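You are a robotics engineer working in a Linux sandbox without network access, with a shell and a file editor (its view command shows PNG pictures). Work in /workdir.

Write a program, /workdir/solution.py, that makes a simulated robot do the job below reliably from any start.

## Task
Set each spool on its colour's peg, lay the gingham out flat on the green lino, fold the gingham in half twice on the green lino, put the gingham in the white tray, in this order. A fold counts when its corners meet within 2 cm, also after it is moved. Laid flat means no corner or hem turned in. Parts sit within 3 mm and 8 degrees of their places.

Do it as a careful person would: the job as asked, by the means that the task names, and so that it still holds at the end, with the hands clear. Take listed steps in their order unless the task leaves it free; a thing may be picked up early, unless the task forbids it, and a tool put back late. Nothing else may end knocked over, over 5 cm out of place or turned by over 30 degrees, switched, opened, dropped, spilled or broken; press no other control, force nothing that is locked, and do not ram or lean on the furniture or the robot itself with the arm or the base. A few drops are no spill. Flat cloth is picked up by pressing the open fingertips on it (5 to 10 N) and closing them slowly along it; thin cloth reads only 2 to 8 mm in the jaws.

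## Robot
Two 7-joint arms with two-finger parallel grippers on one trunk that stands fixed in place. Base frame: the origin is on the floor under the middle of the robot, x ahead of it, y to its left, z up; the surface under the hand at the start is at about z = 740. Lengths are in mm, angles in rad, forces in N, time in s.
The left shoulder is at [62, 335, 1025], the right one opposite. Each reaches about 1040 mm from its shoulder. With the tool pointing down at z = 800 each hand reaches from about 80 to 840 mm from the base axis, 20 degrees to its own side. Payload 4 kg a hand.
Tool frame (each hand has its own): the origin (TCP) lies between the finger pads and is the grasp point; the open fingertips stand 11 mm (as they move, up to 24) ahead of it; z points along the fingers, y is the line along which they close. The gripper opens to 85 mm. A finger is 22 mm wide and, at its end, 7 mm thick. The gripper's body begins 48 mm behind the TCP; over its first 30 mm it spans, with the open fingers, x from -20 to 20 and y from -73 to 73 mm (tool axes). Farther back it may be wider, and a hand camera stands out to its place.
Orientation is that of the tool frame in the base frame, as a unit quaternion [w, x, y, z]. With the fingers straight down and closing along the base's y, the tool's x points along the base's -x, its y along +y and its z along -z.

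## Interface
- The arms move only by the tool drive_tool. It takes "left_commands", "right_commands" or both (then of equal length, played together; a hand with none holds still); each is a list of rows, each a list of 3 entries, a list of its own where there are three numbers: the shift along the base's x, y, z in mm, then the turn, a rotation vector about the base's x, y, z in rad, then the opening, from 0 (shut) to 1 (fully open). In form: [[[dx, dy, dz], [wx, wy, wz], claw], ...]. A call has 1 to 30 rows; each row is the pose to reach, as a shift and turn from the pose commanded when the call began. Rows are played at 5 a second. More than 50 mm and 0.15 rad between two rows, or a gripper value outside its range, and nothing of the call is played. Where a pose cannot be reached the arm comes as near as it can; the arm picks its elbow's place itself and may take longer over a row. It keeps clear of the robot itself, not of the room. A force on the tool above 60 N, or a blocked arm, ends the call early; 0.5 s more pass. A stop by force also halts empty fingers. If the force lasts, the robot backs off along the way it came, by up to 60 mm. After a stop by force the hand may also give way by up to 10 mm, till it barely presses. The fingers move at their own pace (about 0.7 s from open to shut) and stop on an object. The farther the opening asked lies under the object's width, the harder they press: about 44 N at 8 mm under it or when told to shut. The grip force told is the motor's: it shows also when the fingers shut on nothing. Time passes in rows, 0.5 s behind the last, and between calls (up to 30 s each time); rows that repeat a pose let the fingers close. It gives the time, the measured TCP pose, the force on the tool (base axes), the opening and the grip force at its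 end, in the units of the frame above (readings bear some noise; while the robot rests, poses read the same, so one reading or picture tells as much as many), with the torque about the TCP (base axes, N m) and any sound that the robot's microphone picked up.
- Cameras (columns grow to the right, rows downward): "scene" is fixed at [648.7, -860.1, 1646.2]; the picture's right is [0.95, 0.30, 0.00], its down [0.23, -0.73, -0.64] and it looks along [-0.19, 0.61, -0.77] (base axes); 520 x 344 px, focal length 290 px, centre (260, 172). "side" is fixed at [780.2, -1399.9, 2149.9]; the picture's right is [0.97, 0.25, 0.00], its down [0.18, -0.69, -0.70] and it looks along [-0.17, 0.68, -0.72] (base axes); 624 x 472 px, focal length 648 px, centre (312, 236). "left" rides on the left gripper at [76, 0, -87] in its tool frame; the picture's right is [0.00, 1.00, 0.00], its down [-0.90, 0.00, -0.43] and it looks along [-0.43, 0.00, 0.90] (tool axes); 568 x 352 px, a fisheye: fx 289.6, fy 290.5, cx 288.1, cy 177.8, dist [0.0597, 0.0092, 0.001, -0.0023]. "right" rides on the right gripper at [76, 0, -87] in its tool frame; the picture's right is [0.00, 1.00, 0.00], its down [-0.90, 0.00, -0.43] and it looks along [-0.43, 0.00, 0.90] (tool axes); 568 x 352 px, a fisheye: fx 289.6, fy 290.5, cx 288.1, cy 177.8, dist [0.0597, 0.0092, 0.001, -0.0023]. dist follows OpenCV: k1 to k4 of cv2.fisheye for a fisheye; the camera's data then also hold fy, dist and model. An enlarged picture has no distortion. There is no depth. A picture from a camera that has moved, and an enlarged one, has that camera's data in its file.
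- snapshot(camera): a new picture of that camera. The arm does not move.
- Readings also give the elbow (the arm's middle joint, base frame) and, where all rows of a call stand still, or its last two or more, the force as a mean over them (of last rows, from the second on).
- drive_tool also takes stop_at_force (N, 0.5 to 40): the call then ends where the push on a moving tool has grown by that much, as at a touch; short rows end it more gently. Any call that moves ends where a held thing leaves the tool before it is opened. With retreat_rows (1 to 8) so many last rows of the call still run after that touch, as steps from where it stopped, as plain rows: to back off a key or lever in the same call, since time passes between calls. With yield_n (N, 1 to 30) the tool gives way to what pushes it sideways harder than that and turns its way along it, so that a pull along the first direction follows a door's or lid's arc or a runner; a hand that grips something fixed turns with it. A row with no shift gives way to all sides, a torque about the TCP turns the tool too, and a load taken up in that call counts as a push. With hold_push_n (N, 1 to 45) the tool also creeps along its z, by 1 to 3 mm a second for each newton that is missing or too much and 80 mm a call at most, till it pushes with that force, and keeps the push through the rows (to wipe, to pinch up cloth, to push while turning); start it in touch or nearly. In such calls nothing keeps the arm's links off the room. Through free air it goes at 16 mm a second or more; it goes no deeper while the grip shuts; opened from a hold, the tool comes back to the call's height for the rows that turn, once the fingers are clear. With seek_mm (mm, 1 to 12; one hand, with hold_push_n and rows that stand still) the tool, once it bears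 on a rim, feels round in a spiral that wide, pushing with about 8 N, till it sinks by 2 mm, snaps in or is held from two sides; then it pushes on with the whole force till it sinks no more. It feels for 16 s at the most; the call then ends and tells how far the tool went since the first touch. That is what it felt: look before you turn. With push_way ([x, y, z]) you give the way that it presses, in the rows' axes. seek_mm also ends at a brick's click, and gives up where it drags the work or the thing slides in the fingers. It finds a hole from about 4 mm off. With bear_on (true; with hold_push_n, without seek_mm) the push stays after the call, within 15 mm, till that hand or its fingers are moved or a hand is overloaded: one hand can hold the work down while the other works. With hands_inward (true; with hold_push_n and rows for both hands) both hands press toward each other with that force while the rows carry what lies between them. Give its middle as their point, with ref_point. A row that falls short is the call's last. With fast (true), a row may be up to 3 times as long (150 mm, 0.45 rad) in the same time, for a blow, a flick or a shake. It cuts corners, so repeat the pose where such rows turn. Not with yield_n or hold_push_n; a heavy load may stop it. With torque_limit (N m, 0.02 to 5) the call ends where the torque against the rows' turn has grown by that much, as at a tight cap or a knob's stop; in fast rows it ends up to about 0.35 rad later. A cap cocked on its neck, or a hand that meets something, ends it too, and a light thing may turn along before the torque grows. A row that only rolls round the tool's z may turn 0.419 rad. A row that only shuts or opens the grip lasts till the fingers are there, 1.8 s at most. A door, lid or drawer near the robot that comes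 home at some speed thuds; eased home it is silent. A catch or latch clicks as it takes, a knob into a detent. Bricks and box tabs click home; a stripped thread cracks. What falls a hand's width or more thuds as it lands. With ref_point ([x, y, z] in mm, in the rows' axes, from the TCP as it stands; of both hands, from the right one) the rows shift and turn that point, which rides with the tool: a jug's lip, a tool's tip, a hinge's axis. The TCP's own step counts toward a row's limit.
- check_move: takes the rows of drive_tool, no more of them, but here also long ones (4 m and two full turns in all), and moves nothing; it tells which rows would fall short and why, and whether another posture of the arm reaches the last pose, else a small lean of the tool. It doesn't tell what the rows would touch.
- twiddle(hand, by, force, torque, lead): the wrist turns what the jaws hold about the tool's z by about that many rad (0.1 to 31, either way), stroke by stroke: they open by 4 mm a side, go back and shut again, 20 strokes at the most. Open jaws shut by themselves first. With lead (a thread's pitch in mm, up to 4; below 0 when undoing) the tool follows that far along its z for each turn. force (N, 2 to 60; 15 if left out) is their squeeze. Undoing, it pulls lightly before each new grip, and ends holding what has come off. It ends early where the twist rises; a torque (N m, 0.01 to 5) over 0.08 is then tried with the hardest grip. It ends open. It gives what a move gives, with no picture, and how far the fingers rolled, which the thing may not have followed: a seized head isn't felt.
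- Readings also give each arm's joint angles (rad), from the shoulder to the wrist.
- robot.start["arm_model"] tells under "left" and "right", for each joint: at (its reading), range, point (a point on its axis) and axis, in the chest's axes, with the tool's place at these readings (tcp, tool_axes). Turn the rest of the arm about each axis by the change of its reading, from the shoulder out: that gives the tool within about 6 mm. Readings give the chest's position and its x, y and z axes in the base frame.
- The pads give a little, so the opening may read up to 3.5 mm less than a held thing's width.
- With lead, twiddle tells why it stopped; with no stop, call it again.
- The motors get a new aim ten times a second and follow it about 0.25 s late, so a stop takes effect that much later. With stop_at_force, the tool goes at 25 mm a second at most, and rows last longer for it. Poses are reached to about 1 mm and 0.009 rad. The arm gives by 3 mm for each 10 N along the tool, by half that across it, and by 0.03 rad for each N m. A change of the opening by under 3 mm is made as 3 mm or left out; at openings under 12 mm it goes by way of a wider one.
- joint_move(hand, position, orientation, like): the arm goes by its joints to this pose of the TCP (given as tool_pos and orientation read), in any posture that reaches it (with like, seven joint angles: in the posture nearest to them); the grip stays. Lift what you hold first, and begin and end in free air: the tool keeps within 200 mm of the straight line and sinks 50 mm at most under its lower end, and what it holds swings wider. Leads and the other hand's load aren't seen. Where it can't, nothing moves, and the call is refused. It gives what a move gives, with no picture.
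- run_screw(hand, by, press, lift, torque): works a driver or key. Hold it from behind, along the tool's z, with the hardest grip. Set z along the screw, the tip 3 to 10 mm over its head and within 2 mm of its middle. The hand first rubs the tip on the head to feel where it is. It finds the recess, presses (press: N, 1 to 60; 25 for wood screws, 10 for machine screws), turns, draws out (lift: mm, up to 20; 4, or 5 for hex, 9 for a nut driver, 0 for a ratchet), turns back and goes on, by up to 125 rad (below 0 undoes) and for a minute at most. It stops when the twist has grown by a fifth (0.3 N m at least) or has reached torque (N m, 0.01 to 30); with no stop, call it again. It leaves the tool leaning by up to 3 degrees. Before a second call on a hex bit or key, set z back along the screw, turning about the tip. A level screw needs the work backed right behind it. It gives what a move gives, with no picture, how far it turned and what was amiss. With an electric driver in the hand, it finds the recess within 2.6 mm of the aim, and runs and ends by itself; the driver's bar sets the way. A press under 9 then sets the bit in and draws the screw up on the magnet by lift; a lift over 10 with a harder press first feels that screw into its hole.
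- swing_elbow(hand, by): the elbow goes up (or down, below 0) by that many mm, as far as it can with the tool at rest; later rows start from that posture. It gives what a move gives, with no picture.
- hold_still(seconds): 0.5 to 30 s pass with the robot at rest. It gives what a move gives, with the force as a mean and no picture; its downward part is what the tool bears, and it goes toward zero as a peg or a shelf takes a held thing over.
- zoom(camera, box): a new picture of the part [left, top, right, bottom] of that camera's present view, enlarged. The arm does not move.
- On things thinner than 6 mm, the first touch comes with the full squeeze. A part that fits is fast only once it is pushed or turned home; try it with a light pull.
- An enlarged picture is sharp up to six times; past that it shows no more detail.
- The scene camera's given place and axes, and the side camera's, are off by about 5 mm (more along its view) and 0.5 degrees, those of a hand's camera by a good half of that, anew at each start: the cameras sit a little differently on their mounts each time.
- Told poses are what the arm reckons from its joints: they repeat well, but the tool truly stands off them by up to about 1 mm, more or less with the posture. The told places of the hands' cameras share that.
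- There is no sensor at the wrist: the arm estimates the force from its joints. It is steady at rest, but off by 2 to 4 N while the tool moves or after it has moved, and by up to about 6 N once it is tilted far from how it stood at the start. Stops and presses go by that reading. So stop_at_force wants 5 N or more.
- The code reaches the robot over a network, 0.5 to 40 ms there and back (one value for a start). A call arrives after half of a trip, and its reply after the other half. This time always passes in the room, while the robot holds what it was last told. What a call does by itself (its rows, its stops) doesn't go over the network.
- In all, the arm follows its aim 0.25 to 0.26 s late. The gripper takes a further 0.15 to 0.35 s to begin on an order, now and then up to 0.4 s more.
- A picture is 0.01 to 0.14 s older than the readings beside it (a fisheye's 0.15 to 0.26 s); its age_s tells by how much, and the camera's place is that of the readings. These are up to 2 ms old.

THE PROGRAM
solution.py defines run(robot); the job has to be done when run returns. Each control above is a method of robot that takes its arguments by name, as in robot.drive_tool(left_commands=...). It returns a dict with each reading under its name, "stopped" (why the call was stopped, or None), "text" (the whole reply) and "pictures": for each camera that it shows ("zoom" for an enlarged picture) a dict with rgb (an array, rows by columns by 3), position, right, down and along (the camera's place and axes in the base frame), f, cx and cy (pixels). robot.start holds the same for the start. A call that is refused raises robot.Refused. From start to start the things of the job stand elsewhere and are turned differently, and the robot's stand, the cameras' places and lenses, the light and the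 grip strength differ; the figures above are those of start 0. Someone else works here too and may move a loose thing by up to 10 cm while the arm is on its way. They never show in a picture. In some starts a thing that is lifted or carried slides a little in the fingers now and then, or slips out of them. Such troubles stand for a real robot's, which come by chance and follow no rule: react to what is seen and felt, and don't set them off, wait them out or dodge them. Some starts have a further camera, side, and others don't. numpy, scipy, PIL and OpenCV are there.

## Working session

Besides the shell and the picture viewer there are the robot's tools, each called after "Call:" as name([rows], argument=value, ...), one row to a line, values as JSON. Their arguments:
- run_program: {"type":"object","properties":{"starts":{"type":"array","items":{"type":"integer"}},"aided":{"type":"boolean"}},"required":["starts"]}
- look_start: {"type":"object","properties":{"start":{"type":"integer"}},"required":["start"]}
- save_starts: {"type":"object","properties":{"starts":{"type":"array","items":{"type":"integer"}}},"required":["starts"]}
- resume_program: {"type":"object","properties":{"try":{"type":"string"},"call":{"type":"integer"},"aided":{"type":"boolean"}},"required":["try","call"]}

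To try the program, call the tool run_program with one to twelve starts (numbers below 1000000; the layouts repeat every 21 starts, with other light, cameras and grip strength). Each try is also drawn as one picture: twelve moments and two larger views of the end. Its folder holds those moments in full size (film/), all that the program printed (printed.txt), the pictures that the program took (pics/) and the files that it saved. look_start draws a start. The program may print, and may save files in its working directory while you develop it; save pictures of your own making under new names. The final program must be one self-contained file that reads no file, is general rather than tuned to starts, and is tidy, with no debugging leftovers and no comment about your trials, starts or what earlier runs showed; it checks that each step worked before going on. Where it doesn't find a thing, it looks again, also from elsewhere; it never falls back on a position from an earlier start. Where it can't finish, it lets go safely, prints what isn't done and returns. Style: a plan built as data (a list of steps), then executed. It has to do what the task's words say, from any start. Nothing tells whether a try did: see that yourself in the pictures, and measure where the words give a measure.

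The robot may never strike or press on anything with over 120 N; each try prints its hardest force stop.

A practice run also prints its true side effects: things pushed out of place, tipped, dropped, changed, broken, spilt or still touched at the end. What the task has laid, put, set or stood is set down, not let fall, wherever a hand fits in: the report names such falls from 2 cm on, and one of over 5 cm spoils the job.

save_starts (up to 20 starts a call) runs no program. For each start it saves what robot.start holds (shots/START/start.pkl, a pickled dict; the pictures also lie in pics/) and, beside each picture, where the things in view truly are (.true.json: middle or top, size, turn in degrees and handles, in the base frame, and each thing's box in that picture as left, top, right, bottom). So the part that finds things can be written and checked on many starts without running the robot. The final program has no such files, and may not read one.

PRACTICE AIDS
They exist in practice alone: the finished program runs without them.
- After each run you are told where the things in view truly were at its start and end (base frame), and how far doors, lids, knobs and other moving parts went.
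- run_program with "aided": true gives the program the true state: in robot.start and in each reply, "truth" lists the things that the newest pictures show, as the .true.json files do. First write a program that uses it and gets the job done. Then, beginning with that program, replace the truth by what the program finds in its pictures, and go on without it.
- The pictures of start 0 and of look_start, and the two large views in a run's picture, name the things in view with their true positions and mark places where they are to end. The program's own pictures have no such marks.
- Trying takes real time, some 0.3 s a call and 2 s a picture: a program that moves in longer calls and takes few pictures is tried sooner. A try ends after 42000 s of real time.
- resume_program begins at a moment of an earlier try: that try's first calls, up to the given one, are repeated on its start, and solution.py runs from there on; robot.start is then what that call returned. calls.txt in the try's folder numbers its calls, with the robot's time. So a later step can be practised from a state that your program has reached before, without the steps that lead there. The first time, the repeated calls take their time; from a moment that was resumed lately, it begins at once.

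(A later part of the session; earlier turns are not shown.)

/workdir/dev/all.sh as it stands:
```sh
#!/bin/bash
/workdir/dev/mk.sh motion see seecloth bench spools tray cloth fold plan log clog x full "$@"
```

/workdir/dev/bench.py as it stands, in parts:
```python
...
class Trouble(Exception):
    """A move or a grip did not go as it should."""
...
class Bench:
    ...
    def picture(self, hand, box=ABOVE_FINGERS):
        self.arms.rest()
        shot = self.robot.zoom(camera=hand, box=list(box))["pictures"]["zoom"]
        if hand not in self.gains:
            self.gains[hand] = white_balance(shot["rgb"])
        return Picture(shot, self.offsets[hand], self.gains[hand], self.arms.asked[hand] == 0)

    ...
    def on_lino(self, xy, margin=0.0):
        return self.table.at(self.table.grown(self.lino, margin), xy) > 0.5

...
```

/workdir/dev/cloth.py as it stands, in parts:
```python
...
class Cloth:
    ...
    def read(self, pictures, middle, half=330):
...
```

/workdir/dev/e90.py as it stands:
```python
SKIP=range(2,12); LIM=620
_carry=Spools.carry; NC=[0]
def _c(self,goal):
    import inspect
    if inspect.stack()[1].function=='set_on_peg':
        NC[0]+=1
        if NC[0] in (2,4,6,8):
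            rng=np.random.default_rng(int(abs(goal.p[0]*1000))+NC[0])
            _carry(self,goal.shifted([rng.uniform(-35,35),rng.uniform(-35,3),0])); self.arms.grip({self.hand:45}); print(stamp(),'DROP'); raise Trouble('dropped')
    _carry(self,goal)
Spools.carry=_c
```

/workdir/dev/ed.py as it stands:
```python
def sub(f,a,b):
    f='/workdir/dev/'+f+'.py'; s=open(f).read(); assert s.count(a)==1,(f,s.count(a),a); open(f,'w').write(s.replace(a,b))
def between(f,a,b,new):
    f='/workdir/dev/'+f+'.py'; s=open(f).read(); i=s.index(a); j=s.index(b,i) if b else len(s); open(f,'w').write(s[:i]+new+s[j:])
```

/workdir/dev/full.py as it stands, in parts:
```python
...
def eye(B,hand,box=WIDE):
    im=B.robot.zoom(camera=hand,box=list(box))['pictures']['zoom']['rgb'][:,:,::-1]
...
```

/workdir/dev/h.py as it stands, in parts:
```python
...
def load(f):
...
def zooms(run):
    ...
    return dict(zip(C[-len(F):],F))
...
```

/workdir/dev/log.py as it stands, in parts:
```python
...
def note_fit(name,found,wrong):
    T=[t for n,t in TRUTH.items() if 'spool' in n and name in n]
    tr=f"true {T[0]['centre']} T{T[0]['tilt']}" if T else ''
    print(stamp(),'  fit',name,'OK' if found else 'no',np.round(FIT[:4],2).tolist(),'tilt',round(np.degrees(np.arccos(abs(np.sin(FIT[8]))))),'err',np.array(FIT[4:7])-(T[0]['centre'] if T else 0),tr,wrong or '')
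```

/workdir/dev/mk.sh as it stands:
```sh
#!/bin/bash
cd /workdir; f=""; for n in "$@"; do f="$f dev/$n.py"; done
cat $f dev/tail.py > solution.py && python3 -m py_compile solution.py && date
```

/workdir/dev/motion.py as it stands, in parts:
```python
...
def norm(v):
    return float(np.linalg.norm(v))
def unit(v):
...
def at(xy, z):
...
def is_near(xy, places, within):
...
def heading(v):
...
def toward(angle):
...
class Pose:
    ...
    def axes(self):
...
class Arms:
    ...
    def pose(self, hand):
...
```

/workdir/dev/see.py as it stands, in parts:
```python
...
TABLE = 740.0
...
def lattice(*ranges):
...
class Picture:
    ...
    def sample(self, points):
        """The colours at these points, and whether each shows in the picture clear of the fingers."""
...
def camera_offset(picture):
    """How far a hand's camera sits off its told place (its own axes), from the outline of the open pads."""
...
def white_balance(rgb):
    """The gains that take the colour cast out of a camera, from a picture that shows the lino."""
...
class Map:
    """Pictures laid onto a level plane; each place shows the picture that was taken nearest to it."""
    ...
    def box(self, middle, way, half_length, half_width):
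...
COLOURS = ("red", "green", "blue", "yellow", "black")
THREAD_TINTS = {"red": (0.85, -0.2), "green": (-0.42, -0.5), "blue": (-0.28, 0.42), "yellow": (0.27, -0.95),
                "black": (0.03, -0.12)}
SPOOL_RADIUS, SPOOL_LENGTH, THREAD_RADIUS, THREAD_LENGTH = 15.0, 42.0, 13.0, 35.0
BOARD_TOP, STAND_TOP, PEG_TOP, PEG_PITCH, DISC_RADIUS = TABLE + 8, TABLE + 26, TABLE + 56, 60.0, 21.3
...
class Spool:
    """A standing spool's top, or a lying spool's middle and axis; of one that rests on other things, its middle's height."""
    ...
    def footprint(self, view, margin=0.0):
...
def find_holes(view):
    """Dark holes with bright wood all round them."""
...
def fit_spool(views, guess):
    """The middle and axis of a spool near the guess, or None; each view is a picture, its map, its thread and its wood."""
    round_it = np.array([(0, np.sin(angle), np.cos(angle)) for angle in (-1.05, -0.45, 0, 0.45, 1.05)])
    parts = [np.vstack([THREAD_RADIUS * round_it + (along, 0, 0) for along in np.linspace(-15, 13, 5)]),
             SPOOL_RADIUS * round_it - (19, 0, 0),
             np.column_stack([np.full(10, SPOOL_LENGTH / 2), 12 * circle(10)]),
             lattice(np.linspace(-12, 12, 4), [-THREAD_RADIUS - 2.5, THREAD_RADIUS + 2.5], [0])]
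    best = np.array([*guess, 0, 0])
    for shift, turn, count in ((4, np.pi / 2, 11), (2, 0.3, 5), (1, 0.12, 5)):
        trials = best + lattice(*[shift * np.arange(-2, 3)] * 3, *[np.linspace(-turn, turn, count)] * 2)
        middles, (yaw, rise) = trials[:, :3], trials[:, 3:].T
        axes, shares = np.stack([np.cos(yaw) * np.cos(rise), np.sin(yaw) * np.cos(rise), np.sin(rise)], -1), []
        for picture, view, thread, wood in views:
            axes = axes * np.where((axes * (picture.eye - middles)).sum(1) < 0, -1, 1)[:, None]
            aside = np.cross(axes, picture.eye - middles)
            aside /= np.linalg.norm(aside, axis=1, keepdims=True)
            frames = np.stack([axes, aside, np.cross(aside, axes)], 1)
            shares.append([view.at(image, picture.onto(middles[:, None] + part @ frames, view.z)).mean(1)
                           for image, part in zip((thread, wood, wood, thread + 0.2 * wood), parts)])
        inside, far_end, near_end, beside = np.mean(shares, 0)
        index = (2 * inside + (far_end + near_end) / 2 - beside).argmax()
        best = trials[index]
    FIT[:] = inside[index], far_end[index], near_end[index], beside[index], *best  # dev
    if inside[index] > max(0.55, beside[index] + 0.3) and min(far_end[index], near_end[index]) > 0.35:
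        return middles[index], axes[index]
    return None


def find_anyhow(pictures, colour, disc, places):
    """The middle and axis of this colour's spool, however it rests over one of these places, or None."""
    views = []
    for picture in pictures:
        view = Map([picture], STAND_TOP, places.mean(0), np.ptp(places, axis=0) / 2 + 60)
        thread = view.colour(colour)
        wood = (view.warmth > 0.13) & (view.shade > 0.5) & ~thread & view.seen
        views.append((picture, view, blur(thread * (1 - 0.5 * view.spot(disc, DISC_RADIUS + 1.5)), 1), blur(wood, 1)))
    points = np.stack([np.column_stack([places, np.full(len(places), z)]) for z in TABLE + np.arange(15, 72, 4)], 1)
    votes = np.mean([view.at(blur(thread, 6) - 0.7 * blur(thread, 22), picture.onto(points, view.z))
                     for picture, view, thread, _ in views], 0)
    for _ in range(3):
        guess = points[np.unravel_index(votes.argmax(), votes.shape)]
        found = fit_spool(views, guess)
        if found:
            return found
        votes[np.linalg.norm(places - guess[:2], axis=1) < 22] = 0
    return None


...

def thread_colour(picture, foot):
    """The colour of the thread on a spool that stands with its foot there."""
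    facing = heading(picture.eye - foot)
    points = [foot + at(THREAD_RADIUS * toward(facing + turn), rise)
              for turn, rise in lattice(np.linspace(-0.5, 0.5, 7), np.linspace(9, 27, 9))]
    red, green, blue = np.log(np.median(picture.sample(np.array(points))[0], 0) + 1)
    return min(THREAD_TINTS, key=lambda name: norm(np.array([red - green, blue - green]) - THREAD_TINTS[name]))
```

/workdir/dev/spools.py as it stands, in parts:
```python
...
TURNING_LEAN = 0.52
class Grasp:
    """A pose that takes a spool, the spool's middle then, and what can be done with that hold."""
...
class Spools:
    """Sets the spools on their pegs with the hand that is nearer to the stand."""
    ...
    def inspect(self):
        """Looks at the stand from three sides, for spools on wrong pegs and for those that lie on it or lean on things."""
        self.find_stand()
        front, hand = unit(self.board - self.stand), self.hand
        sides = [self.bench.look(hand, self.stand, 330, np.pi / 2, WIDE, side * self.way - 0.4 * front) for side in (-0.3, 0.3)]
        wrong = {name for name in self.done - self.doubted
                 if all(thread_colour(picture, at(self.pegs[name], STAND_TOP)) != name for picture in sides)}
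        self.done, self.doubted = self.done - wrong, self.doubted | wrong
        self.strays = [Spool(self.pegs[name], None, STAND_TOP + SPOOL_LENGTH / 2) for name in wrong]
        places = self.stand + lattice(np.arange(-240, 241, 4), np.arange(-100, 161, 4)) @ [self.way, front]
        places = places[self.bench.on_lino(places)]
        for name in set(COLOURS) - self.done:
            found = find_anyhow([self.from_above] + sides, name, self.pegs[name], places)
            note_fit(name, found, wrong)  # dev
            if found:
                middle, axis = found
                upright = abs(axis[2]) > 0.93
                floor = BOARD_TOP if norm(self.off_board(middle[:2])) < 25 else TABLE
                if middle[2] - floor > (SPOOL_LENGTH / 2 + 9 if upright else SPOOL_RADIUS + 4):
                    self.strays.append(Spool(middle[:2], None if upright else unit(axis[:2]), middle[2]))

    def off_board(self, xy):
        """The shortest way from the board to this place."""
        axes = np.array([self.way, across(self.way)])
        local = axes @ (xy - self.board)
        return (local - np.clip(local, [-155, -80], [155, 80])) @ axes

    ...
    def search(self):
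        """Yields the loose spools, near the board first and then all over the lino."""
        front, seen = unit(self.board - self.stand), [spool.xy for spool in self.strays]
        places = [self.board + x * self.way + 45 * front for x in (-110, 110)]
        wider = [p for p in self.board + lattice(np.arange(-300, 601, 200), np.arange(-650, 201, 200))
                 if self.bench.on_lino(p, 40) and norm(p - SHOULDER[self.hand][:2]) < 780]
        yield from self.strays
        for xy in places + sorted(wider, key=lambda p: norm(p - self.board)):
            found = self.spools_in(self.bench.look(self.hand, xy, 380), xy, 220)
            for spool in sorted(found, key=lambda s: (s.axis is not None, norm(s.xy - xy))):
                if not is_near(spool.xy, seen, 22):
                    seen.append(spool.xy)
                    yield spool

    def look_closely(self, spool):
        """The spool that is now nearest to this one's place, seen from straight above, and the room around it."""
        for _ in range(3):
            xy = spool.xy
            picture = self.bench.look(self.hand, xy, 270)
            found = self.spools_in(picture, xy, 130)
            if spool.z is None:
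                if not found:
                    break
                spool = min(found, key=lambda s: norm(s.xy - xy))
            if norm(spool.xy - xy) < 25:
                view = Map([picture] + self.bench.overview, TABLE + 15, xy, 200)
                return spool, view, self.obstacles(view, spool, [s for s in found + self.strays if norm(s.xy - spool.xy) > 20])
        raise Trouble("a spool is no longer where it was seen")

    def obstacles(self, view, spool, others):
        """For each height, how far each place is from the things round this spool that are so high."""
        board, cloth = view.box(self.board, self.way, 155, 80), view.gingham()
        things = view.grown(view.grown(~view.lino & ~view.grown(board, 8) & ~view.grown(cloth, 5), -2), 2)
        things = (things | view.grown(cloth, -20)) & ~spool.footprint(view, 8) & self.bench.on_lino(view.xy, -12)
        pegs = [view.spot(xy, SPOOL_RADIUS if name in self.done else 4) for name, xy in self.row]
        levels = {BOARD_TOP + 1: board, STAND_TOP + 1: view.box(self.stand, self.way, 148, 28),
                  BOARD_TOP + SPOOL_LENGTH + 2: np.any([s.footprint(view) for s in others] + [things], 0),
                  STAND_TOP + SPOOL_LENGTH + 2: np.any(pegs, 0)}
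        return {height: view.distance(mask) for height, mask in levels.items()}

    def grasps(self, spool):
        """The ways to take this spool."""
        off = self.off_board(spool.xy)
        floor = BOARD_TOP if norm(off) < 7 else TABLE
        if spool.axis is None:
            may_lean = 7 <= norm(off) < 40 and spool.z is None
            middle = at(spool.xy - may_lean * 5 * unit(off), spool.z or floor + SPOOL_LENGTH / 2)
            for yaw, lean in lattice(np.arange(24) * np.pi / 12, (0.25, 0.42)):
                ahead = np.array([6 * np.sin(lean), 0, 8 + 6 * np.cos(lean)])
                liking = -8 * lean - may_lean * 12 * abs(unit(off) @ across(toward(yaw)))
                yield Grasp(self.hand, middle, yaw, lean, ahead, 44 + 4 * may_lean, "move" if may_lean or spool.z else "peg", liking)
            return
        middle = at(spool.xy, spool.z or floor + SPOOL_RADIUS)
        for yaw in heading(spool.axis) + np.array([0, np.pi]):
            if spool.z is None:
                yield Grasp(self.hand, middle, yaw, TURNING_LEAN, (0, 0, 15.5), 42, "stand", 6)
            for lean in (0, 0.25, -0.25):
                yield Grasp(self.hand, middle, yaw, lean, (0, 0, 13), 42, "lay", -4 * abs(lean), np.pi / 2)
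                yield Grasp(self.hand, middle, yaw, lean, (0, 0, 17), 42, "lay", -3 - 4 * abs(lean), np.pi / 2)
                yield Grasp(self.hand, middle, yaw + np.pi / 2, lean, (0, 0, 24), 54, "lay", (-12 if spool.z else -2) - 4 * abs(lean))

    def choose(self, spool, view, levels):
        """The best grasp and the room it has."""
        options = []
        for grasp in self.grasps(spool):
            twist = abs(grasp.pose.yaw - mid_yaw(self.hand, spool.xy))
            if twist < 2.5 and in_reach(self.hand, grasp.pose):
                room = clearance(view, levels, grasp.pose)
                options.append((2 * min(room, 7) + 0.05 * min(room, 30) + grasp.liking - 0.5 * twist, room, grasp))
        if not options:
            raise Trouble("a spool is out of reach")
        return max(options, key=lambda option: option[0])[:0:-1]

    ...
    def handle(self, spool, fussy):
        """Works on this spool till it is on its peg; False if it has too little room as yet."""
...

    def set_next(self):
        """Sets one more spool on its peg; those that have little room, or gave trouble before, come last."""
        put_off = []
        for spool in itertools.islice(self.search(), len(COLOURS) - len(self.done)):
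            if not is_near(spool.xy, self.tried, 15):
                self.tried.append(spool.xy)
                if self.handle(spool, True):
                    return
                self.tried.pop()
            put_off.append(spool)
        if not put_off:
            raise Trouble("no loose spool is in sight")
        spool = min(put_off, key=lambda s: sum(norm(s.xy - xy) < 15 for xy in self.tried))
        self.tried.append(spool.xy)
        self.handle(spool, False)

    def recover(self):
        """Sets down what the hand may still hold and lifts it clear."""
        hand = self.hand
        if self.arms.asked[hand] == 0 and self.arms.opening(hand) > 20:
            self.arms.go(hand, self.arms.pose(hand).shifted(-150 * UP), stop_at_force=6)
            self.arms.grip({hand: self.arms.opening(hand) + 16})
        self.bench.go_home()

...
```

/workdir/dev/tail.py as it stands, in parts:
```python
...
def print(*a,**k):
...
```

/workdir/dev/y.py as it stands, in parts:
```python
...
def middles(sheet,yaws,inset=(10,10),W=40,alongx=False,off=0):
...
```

```bash
cd /workdir && sed -i 's/np.round(FIT\[:4\],2).tolist()/[round(100*float(v)) for v in FIT[:4]]/' dev/log.py && cat > dev/t10.py <<'E'
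import glob,re,sys
for f in sorted(glob.glob(f'/workdir/runs/{sys.argv[1]}_start*/log.txt')):
    L=open(f).read().split('\n'); print('==',f.split('/')[-2]); last=''
    for i,l in enumerate(L):
        l=re.sub(r'(\d\.\d\d)\d+',r'\1',l); l=re.sub(r' +',' ',l).replace('.0,',',')
        m=re.search(r'fit (\w+) (OK|no).*err \[(.*?)\] true \[(.*?)\] T(\d+)',l)
        show=False
        if m:
            z=float(m[4].split(',')[2]); err=max(abs(float(x)) for x in m[3].split()); T=int(m[5])
            plain=(T in(0,180) and z in (761,769)) or (abs(T-90)<15 and z<764) or z<700
            show=(not plain and '{' not in l) or (m[2]=='OK' and err>6)
        elif l.startswith('spools:') and 'dropped' not in l and 'held thing' not in l and 'no loose' not in l:
            p=[x for x in L[:i] if '] spool [' in x]
            if p and p[-1]!=last: print('  ',re.sub(r' +',' ',p[-1])[:120]); last=p[-1]
            show=True
        elif ('Traceback' in l or 'Error' in l): show=True
        if show: print('  ',l[:125])
E
python3 dev/t10.py 238
```

```text
== 238_start162
   [69 t113] fit black OK [0.58, 0.64, 0.86, 0.25] tilt 6 err [-63.9 99.1 4. ] true [501, 201, 769.0] T0 {'blue'}
   [227 t338] spool [525.7 238.6] 48 yello T90 z762.0 err[-0.3 -1.4] stand yaw 0.84 lean 0.52 w 42 room -1.7
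   spools: a spool is out of reach; looking again
   [361 t530] spool [534.7 48. ] None yello T179 z761.0 err[-0.3 -1. ] peg yaw 2.62 lean 0.25 w 44 room 109.8
   spools: a spool is no longer where it was seen; looking again
== 238_start165
   [30 t62] spool [243.7 150.3] None blue T0 z769.0 err[-1.3 0.3] peg yaw 2.36 lean 0.25 w 44 room 38.1
   spools: the fingers met something; looking again
   [216 t332] fit yellow OK [0.74, 0.98, 0.93, 0.11] tilt 85 err [-0.4 0.9 -1. ] true [430, 262, 780.0] T90 
   [216 t332] fit black OK [0.61, 0.69, 0.82, 0.30] tilt 6 err [-96.7 29. -18. ] true [481, 223, 787.0] T0 
   [308 t456] spool [429.6 262.9] -41 yello T90 z780.0 err[-2.4 0.9] lay yaw 2.42 lean 0.25 w 42 room -4.6
   spools: the fingers met something; looking again
   [322 t477] fit yellow OK [0.73, 0.98, 0.93, 0.11] tilt 86 err [-1.4 -0.1 0. ] true [432, 262, 780.0] T90 
   [322 t477] fit black OK [0.62, 0.62, 0.87, 0.28] tilt 6 err [-95.8 29. -15. ] true [482, 223, 787.0] T0 
   [370 t535] spool [430.6 261.9] -45 yello T90 z780.0 err[-1.4 -0.1] lay yaw 2.36 lean 0.25 w 42 room -4.8
   spools: the fingers met something; looking again
   [384 t556] fit yellow OK [0.75, 0.92, 0.89, 0.11] tilt 85 err [-0.4 -0.1 -1. ] true [431, 262, 780.0] T90 
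   [384 t556] fit black no [0.93, 0, 0.37, 0.49] tilt 36 err [-13.2 101.8 27. ] true [482, 223, 787.0] T0 
   [432 t615] spool [430.6 261.9] -41 yello T90 z780.0 err[-0.4 -0.1] lay yaw 2.42 lean 0.25 w 42 room -3.5
   spools: the fingers met something; looking again
== 238_start168
   [130 t197] fit yellow no [0.40, 0.64, 0.98, 0.27] tilt 31 err [ 2.6 13.4 -6. ] true [493, 278, 787.0] T0 
   [130 t197] fit green no [0.34, 0.43, 0.75, 0.18] tilt 9 err [44.3 -3.9 18. ] true [359, 284, 787.0] T0 
   [139 t209] spool [566. 175.2] None red l T0 z769.0 err[ 1. -0.8] peg yaw 2.88 lean 0.25 w 44 room 42.0
   spools: a spool would not go on its peg; looking again
   [167 t264] fit yellow no [0.40, 0.64, 0.97, 0.28] tilt 31 err [ 3.2 13.6 -6. ] true [494, 278, 787.0] T0 
   [167 t264] fit green no [0.34, 0.47, 0.67, 0.18] tilt 9 err [35.9 -5.6 14. ] true [367, 287, 787.0] T0 
   [195 t303] fit yellow no [0.41, 0.64, 0.98, 0.28] tilt 31 err [ 3. 14.1 -8. ] true [494, 278, 787.0] T0 
   [195 t303] fit green no [0.34, 0.47, 0.66, 0.15] tilt 13 err [36.8 -5. 14. ] true [367, 287, 787.0] T0 
   [264 t405] fit yellow no [0.41, 0.68, 0.95, 0.28] tilt 31 err [ 3.1 14.3 -9. ] true [495, 278, 787.0] T0 
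   [264 t405] fit green no [0.33, 0.50, 0.66, 0.15] tilt 13 err [36.2 -5.4 12. ] true [368, 287, 787.0] T0 
   [314 t473] fit yellow no [0.40, 0.64, 0.97, 0.28] tilt 31 err [ 2.9 13. -6. ] true [495, 278, 787.0] T0 
   [314 t473] fit green no [0.33, 0.49, 0.67, 0.15] tilt 13 err [36.2 -4.9 12. ] true [368, 287, 787.0] T0 
   [364 t545] fit yellow no [0.41, 0.66, 0.98, 0.28] tilt 31 err [ 3.2 13.7 -8. ] true [495, 278, 787.0] T0 
   [364 t545] fit green no [0.34, 0.49, 0.66, 0.17] tilt 9 err [35.3 -6.1 12. ] true [368, 287, 787.0] T0 
   [414 t615] fit yellow no [0.41, 0.63, 0.97, 0.30] tilt 31 err [ 3. 12.9 -6. ] true [495, 278, 787.0] T0 
   [414 t615] fit green no [0.31, 0.51, 0.67, 0.15] tilt 13 err [36.2 -5.1 12. ] true [368, 287, 787.0] T0 
== 238_start178
   [69 t114] fit black no [0.92, 0.10, 0.15, 0.60] tilt 33 err [-292.7 -9.2 21. ] true [562, 324, 787.0] T0 
   [116 t184] fit black no [0.92, 0.07, 0.20, 0.60] tilt 37 err [-293. 18.3 20. ] true [562, 324, 787.0] T0 
   [159 t251] fit black no [0.95, 0, 0.31, 0.66] tilt 45 err [-296.8 3.5 12. ] true [562, 324, 787.0] T0 
   [206 t324] fit black no [0.92, 0.11, 0.15, 0.60] tilt 33 err [-292.8 -8.4 20. ] true [562, 324, 787.0] T0 
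   [296 t451] fit black no [0.94, 0, 0.31, 0.63] tilt 45 err [-296.9 -3.9 12. ] true [562, 324, 787.0] T0 
   [349 t523] fit black no [0.92, 0.11, 0.18, 0.60] tilt 37 err [-293.7 26.9 18. ] true [562, 324, 787.0] T0 
   [402 t593] fit black no [0.94, 0, 0.31, 0.68] tilt 45 err [-296.9 -2.1 12. ] true [562, 324, 787.0] T0 
== 238_start180
   [267 t408] spool [506. 248.3] None black T0 z769.0 err[ 0. -0.7] peg yaw 2.88 lean 0.25 w 44 room 33.1
   spools: a spool is out of reach; looking again
   spools: a spool is out of reach; looking again
   spools: a spool is no longer where it was seen; looking again
== 238_start181
   [157 t252] fit yellow no [0.41, 0.87, 0.87, 0.37] tilt 67 err [-22.5 27.2 -22. ] true [478, 225, 787.0] T0 
   [225 t361] fit yellow no [0.41, 0.87, 0.86, 0.37] tilt 63 err [-21.9 27.3 -22. ] true [478, 225, 787.0] T0 
   [252 t406] spool [459. -3.] None black T0 z761.0 err[0. 0.] peg yaw 2.36 lean 0.25 w 44 room 105.2
   spools: a spool is no longer where it was seen; looking again
   [313 t485] fit yellow no [0.40, 0.88, 0.86, 0.37] tilt 67 err [-21.7 27.5 -22. ] true [477, 225, 787.0] T0 
   [393 t608] fit yellow no [0.41, 0.87, 0.86, 0.37] tilt 63 err [-21.8 27.4 -22. ] true [477, 225, 787.0] T0 
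   [393 t608] fit green no [0.25, 0.80, 0.98, 0.25] tilt 69 err [-20.8 37.6 -33. ] true [351, 222, 787.0] T0 
== 238_start182
   [239 t389] fit black OK [0.82, 0.68, 0.61, 0.15] tilt 54 err [-8.9 -0.2 14. ] true [571, 274, 756.0] T90 
   [270 t438] fit black OK [0.83, 0.70, 0.58, 0.14] tilt 54 err [-8.6 -0.4 13. ] true [571, 274, 756.0] T90 
   [301 t487] fit black OK [0.82, 0.67, 0.61, 0.14] tilt 54 err [-8.9 -0.1 14. ] true [571, 274, 756.0] T90 
== 238_start183
   [220 t351] fit yellow no [0.05, 0.98, 0.74, 0.01] tilt 59 err [-97.8 16.8 -22. ] true [484, 277, 787.0] T180 
   [271 t420] fit yellow no [0.25, 0.91, 0.81, 0.12] tilt 23 err [-152.2 -61.4 18. ] true [484, 277, 787.0] T180 
   [308 t480] spool [562.9 51.4] None black T0 z761.0 err[ 0.9 -0.6] peg yaw 2.62 lean 0.25 w 44 room 93.8
   spools: a spool is no longer where it was seen; looking again
   [363 t554] fit yellow no [0.20, 0.75, 0.92, 0.20] tilt 15 err [ 14.9 -10.5 22. ] true [484, 277, 787.0] T180 
   spools: a spool is out of reach; looking again
   [405 t608] fit yellow no [0.30, 0.88, 0.92, 0.31] tilt 54 err [24.1 6.3 -6. ] true [484, 277, 787.0] T180 
== 238_start184
   [181 t298] fit green no [0.07, 0.93, 0.82, 0.07] tilt 36 err [-1.4 31. 38. ] true [349, 333, 787.0] T0 
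   [309 t487] spool [312.1 281. ] 168 red l T90 z762.0 err[-0.9 -0. ] stand yaw 2.93 lean 0.52 w 42 room 6.2
   spools: the fingers met something; looking again
   [362 t570] fit green no [0.09, 0.92, 0.82, 0.05] tilt 36 err [-5.4 30. 38. ] true [349, 334, 787.0] T0 
   [362 t570] fit blue no [0.31, 0.73, 0.99, 0.23] tilt 36 err [-3.7 18. 0. ] true [393, 324, 787.0] T0 
== 238_start185
   [49 t89] spool [436. 125.8] None yello T0 z769.0 err[-0. -0.2] peg yaw 1.57 lean 0.25 w 44 room 28.9
   spools: the fingers missed the spool; looking again
   [65 t117] fit black OK [0.62, 0.46, 0.37, 0.12] tilt 18 err [-6.8 -5.2 31. ] true [695, 103, 755.0] T90 {'blue'}
   [104 t178] fit black OK [0.66, 0.51, 0.37, 0.15] tilt 18 err [-8. -6.5 32. ] true [695, 103, 755.0] T90 
   [113 t194] spool [687. 96.5] None black T90 z755.0 err[-8. -6.5] move yaw 4.45 lean 0.25 w 44 room 7.8
   spools: the fingers missed the spool; looking again
   [211 t352] fit black OK [0.75, 0.46, 0.37, 0.14] tilt 18 err [-5.1 -6.2 29. ] true [695, 103, 755.0] T90 
   [262 t417] fit yellow no [0.36, 0.98, 0.70, 0.37] tilt 87 err [33.3 10.9 -2. ] true [521, 180, 787.0] T0 
   [381 t602] fit yellow no [0.41, 0.51, 0.66, 0.27] tilt 9 err [33.6 -1.6 17. ] true [521, 180, 787.0] T0 
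== 238_start186
   [49 t85] spool [333.8 157.4] None yello T0 z769.0 err[0.8 0.4] peg yaw 2.88 lean 0.25 w 44 room 27.9
   spools: the fingers missed the spool; looking again
== 238_start187
   [269 t415] fit green no [0.36, 0.44, 0.74, 0.21] tilt 9 err [40.7 -0.1 18. ] true [310, 382, 787.0] T0 
   [368 t558] fit green no [0.25, 0.72, 0.80, 0.21] tilt 30 err [44.8 -5.9 26. ] true [310, 382, 787.0] T0 
```

```bash
cd /workdir && for a in "168 red" "178 blue" "162 green" "180 black" "184 red"; do set -- $a; echo "== $1"; grep -v "  fit" runs/238_start$1/log.txt | grep -A2 "spool \[.* ${2:0:3}" | tail -6 | cut -c1-190; done; grep -A3 "^\[30 " runs/238_start165/log.txt | cut -c1-250; cat > dev/t11.py <<'E'
exec(open('/workdir/dev/h.py').read())
R={}
for d in sorted(glob.glob('/workdir/runs/238_start*')):
    run=os.path.basename(d); Z=zooms(run); K=sorted(Z); log=open(d+'/log.txt').read()
    g=white_balance(cv2.imread(Z[K[0]])[:,:,::-1]); gains=lambda f,d: g
    off=camera_offset(load(Z[K[4]]))
    c=int(re.findall(r'\[(\d+) t\d+\]   fit',log)[-1]); P=[load(Z[k]) for k in K if k<=c][-3:]
    for p in P: p.eye=p.eye+off@p.axes
    xy=P[0].eye[:2]; holes=find_holes(Map(P[:1],808,xy,200))
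    for i,n in enumerate(COLOURS):
        h=[h for h in holes if norm(h-xy-[(i-2)*60,0])<9]
        if h:
            for p in P[1:]:
                foot=at(h[0],STAND_TOP); facing=heading(p.eye-foot)
                pts=[foot+at(13*toward(facing+t),r) for t,r in lattice(np.linspace(-.5,.5,7),np.linspace(9,27,9))]
                r,gr,b=np.log(np.median(p.sample(np.array(pts))[0],0)+1); R.setdefault(n,[]).append((r-gr,b-gr))
for n,v in R.items(): v=np.array(v); print(n,len(v),v.mean(0),v.min(0),v.max(0),THREAD_TINTS[n])
E
python3 dev/t11.py
```

```text
== 168
--
[226 t347] spool [572.  143.9] 96 red l T90 z754.0 err[ 1.  -1.1] stand yaw 1.68 lean 0.52 w 42 room 25.7
[232 t353] spool [572.3 143.8] 96 red l T90 z754.0 err[ 1.3 -1.2] stand yaw 1.68 lean 0.52 w 42 room 25.9
[244 t377] spool [599.1  58.4] None red l T0 z761.0 err[ 1.1 -0.6] peg yaw 2.62 lean 0.25 w 44 room 84.6
[252 t390] DROP
spools: dropped; looking again
== 178
[94 t150] spool [294.7 191.3] 84 blue  T90 z754.0 err[-1.3  1.3] stand yaw 1.47 lean 0.52 w 42 room 34.3
[100 t156] spool [294.6 191.1] 87 blue  T90 z754.0 err[-1.4  1.1] stand yaw 1.52 lean 0.52 w 42 room 33.0
[104 t166]   NOT OK {'left': (array([498.,  51., 866.]), 3.41, array([-0., -0.]), array([331., 160., 858.]), 1.86, [0.841, 0.52, -0.002, 1.972, 0.358, 0.993, 0.194])} stopped in row 6 (left 
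spools: stopped in row 6 (left hand): the held thing left the tool; the commanded pose is now the measured one; looking again
== 162
[173 t262] spool [572. 222.] None green T0 z769.0 err[-0. -1.] peg yaw 3.4 lean 0.25 w 44 room 3.7
[181 t274] DROP
spools: dropped; looking again
== 180
[267 t408] spool [506.  248.3] None black T0 z769.0 err[ 0.  -0.7] peg yaw 2.88 lean 0.25 w 44 room 33.1
[275 t421] DROP
spools: dropped; looking again
== 184
spools: dropped; looking again
--
[303 t479] spool [312.  281.1] 168 red l T90 z762.0 err[-1.   0.1] stand yaw 2.93 lean 0.52 w 42 room 5.9
[309 t487] spool [312.1 281. ] 168 red l T90 z762.0 err[-0.9 -0. ] stand yaw 2.93 lean 0.52 w 42 room 6.2
spools: the fingers met something; looking again
[326 t518] spool [395.3 346.1] None blue  T0 z787.0 err[0.3 0.1] move yaw 3.14 lean 0.25 w 44 room 18.1
[30 t62] spool [243.7 150.3] None blue  T0 z769.0 err[-1.3  0.3] peg yaw 2.36 lean 0.25 w 44 room 38.1
spools: the fingers met something; looking again
[44 t82]   fit yellow no [0.4399999976158142, 0.9700000286102295, 0.699999988079071, 0.44999998807907104] tilt 63 err [116.7  89.9  -1. ] true [333.0, 157.0, 769.0] T0 
[44 t82]   fit green no [0.4000000059604645, 0.6800000071525574, 0.8899999856948853, 0.3499999940395355] tilt 77 err [-231.3   88.    -5. ] true [566.0, 161.0, 761.0] T0 
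red 18 [ 0.61 -0.18] [ 0.18 -0.27] [ 0.8  -0.14] (0.85, -0.2)
blue 20 [-0.01  0.14] [-0.06 -0.3 ] [0.24 0.2 ] (-0.28, 0.42)
yellow 14 [ 0.27 -0.71] [ 0.22 -0.86] [ 0.33 -0.57] (0.27, -0.95)
black 12 [ 0.12 -0.18] [ 0.09 -0.39] [ 0.25 -0.12] (0.03, -0.12)
green 10 [-0.16 -0.42] [-0.24 -0.43] [-0.08 -0.39] (-0.42, -0.5)
```

```bash
cd /workdir && python3 - <<'E'
exec(open('dev/ed.py').read())
sub('see','''    if inside[index] > max(0.55, beside[index] + 0.3) and min(far_end[index], near_end[index]) > 0.35:
        return middles[index], axes[index]
    return None''','''    if inside[index] > max(0.58, beside[index] + 0.3) and min(far_end[index], near_end[index]) > 0.5 and abs(axes[index, 2]) < 0.92:
        return Spool(middles[index, :2], unit(axes[index, :2]), middles[index, 2])
    return None''')
sub('see','"""The middle and axis of a spool near the guess, or None; each','"""A lying or leaning spool near the guess, or None; each')
sub('see','''"""The middle and axis of this colour's spool, however it rests over one of these places, or None."""''','''"""This colour's spool, if it lies or leans at any height over one of these places."""''')
between('see','def thread_colour(picture, foot):',None,'''def thread_colour(picture, foot, sheen=0.0):
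    """The colour of the thread on a spool that stands with its foot there; seen steeply, a share of it is sheen."""
    facing = heading(picture.eye - foot)
    points = [foot + at(THREAD_RADIUS * toward(facing + turn), rise)
              for turn, rise in lattice(np.linspace(-0.5, 0.5, 7), np.linspace(9, 27, 9))]
    red, green, blue = np.log(np.median(picture.sample(np.array(points))[0], 0) + 1)
    tint = (np.array([red - green, blue - green]) - sheen * SHEEN_TINT) / (1 - sheen)
    return min(THREAD_TINTS, key=lambda name: norm(tint - THREAD_TINTS[name]))
''')
sub('see','SPOOL_RADIUS, SPOOL_LENGTH, THREAD_RADIUS, THREAD_LENGTH =','SHEEN_TINT = np.array([0.2, -0.2])\nSPOOL_RADIUS, SPOOL_LENGTH, THREAD_RADIUS, THREAD_LENGTH =')
between('spools','        wrong = {name for name in self.done - self.doubted','    def off_board','''        wrong = {name for name in self.done - self.doubted
                 if all(thread_colour(picture, at(self.pegs[name], STAND_TOP), 0.42) != name for picture in sides)}
        self.done, self.doubted = self.done - wrong, self.doubted | wrong
        tops, seated = Map([self.from_above], STAND_TOP + SPOOL_LENGTH, self.stand, 200), [self.pegs[name] for name in self.done]
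        self.strays = [Spool(hole, None, STAND_TOP + SPOOL_LENGTH / 2) for hole in find_holes(tops)
                       if tops.at(tops.box(self.stand, self.way, 150, 30), hole) > 0.5 and not is_near(hole, seated, 10)]
        places = self.stand + lattice(np.arange(-240, 241, 4), np.arange(-100, 161, 4)) @ [self.way, front]
        for name in sorted(set(COLOURS) - self.done):
            spool = find_anyhow([self.from_above] + sides, name, self.pegs[name], places[self.bench.on_lino(places, -10)])
            note_fit(name, spool, wrong)  # dev
            if spool and spool.z > (BOARD_TOP if norm(self.off_board(spool.xy)) < 25 else TABLE) + SPOOL_RADIUS + 4:
                self.strays.append(spool)

''')
sub('spools','front, seen = unit(self.board - self.stand), [spool.xy for spool in self.strays]','front, seen = unit(self.board - self.stand), []')
sub('spools','        yield from self.strays\n','')
sub('spools','''[s for s in found + self.strays if norm(s.xy - spool.xy) > 20])''','''[s for s in found + self.strays if norm(s.xy - spool.xy) > 22])''')
sub('spools','STAND_TOP + SPOOL_LENGTH + 2: np.any(pegs, 0)}','STAND_TOP + SPOOL_LENGTH + 2: np.any([s.footprint(view) for s in others if s.z] + pegs, 0)}')
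between('spools','        middle = at(spool.xy, spool.z or floor + SPOOL_RADIUS)','    def choose','''        middle = at(spool.xy, spool.z or floor + SPOOL_RADIUS)
        holds = lattice((0, -8, 8, -14, 14), (13, 18), (42, 36)) if spool.z else [(0, 13, 42)]
        for yaw in heading(spool.axis) + np.array([0, np.pi]):
            if spool.z is None:
                yield Grasp(self.hand, middle, yaw, TURNING_LEAN, (0, 0, 15.5), 42, "stand", 6)
            for lean in (0, 0.25, -0.25):
                yield Grasp(self.hand, middle, yaw + np.pi / 2, lean, (0, 0, 24), 54, "lay", (-10 if spool.z else -2) - 4 * abs(lean))
                for aside, ahead, width in holds:
                    liking = -4 * abs(lean) - 0.4 * (abs(aside) + ahead - 13 + 42 - width)
                    yield Grasp(self.hand, middle, yaw, lean, (aside, 0, ahead), width, "lay", liking, np.pi / 2)

''')
between('spools','    def set_next(self):','    def recover','''    def set_next(self):
        """Sets one more spool on its peg; those that have little room, or gave trouble before, come last."""
        def tries(spool):
            return sum(norm(spool.xy - old.xy) < 15 and (spool.z is None) == (old.z is None) for old in self.tried)

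        put_off = []
        for spool in itertools.chain(self.strays, itertools.islice(self.search(), len(COLOURS) - len(self.done))):
            if not tries(spool):
                self.tried.append(spool)
                if self.handle(spool, spool.z is None):
                    return
                self.tried.pop()
            put_off.append(spool)
        if not put_off:
            raise Trouble("no loose spool is in sight")
        self.tried.append(min(put_off, key=tries))
        self.handle(self.tried[-1], False)

''')
E
cat > dev/t12.py <<'E'
exec(open('/workdir/dev/h.py').read())
class B: arms=None; on_lino=staticmethod(lambda xy,m=0: np.zeros(xy.shape[:-1],bool))
S=Spools(B); S.row=[(n,np.array([271.+60*i,245])) for i,n in enumerate(COLOURS)]; S.stand=S.row[2][1]; S.way=np.array([1.,0]); S.board=S.stand-[0,40]; S.done={'red','green','blue'}
for sp in (Spool([430,262],toward(np.radians(-41)),780),Spool([480,245],toward(0),780),Spool([482,245],toward(1.57),780),Spool([427,245],toward(1.57),780),Spool([481,245],toward(.7),780),Spool([391,204],toward(1.57),773)):
    v=Map([],755,sp.xy,200); g,r=S.choose(sp,v,S.obstacles(v,sp,[])); print(r,g.in_hand,g.width,g.lean,g.pose.yaw)
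E
python3 dev/t12.py
```

```text
6.840442657470703 [-14.   0.  18.] 42 0 2.426007660272118
25.492244720458984 [ 0.  0. 13.] 42 0 3.141592653589793
30.25479507446289 [ 0.  0. 24.] 54 0 3.140796326794897
23.17656898498535 [ 0.  0. 24.] 54 0 3.140796326794897
8.813326835632324 [ 0.  0. 13.] 42 0 3.8415926535897933
18.49658714890068 [ 0.  0. 18.] 42 0 1.57
```

```bash
cd /workdir && sed -i 's/LIM=620/LIM=750/; s/in (2,4,6,8)/in (2,4,6)/; s/rng.uniform(-35,35),rng.uniform(-35,3)/rng.uniform(-30,30),rng.uniform(-14,2)/' dev/e90.py && dev/all.sh e90
```

```text
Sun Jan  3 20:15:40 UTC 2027
```

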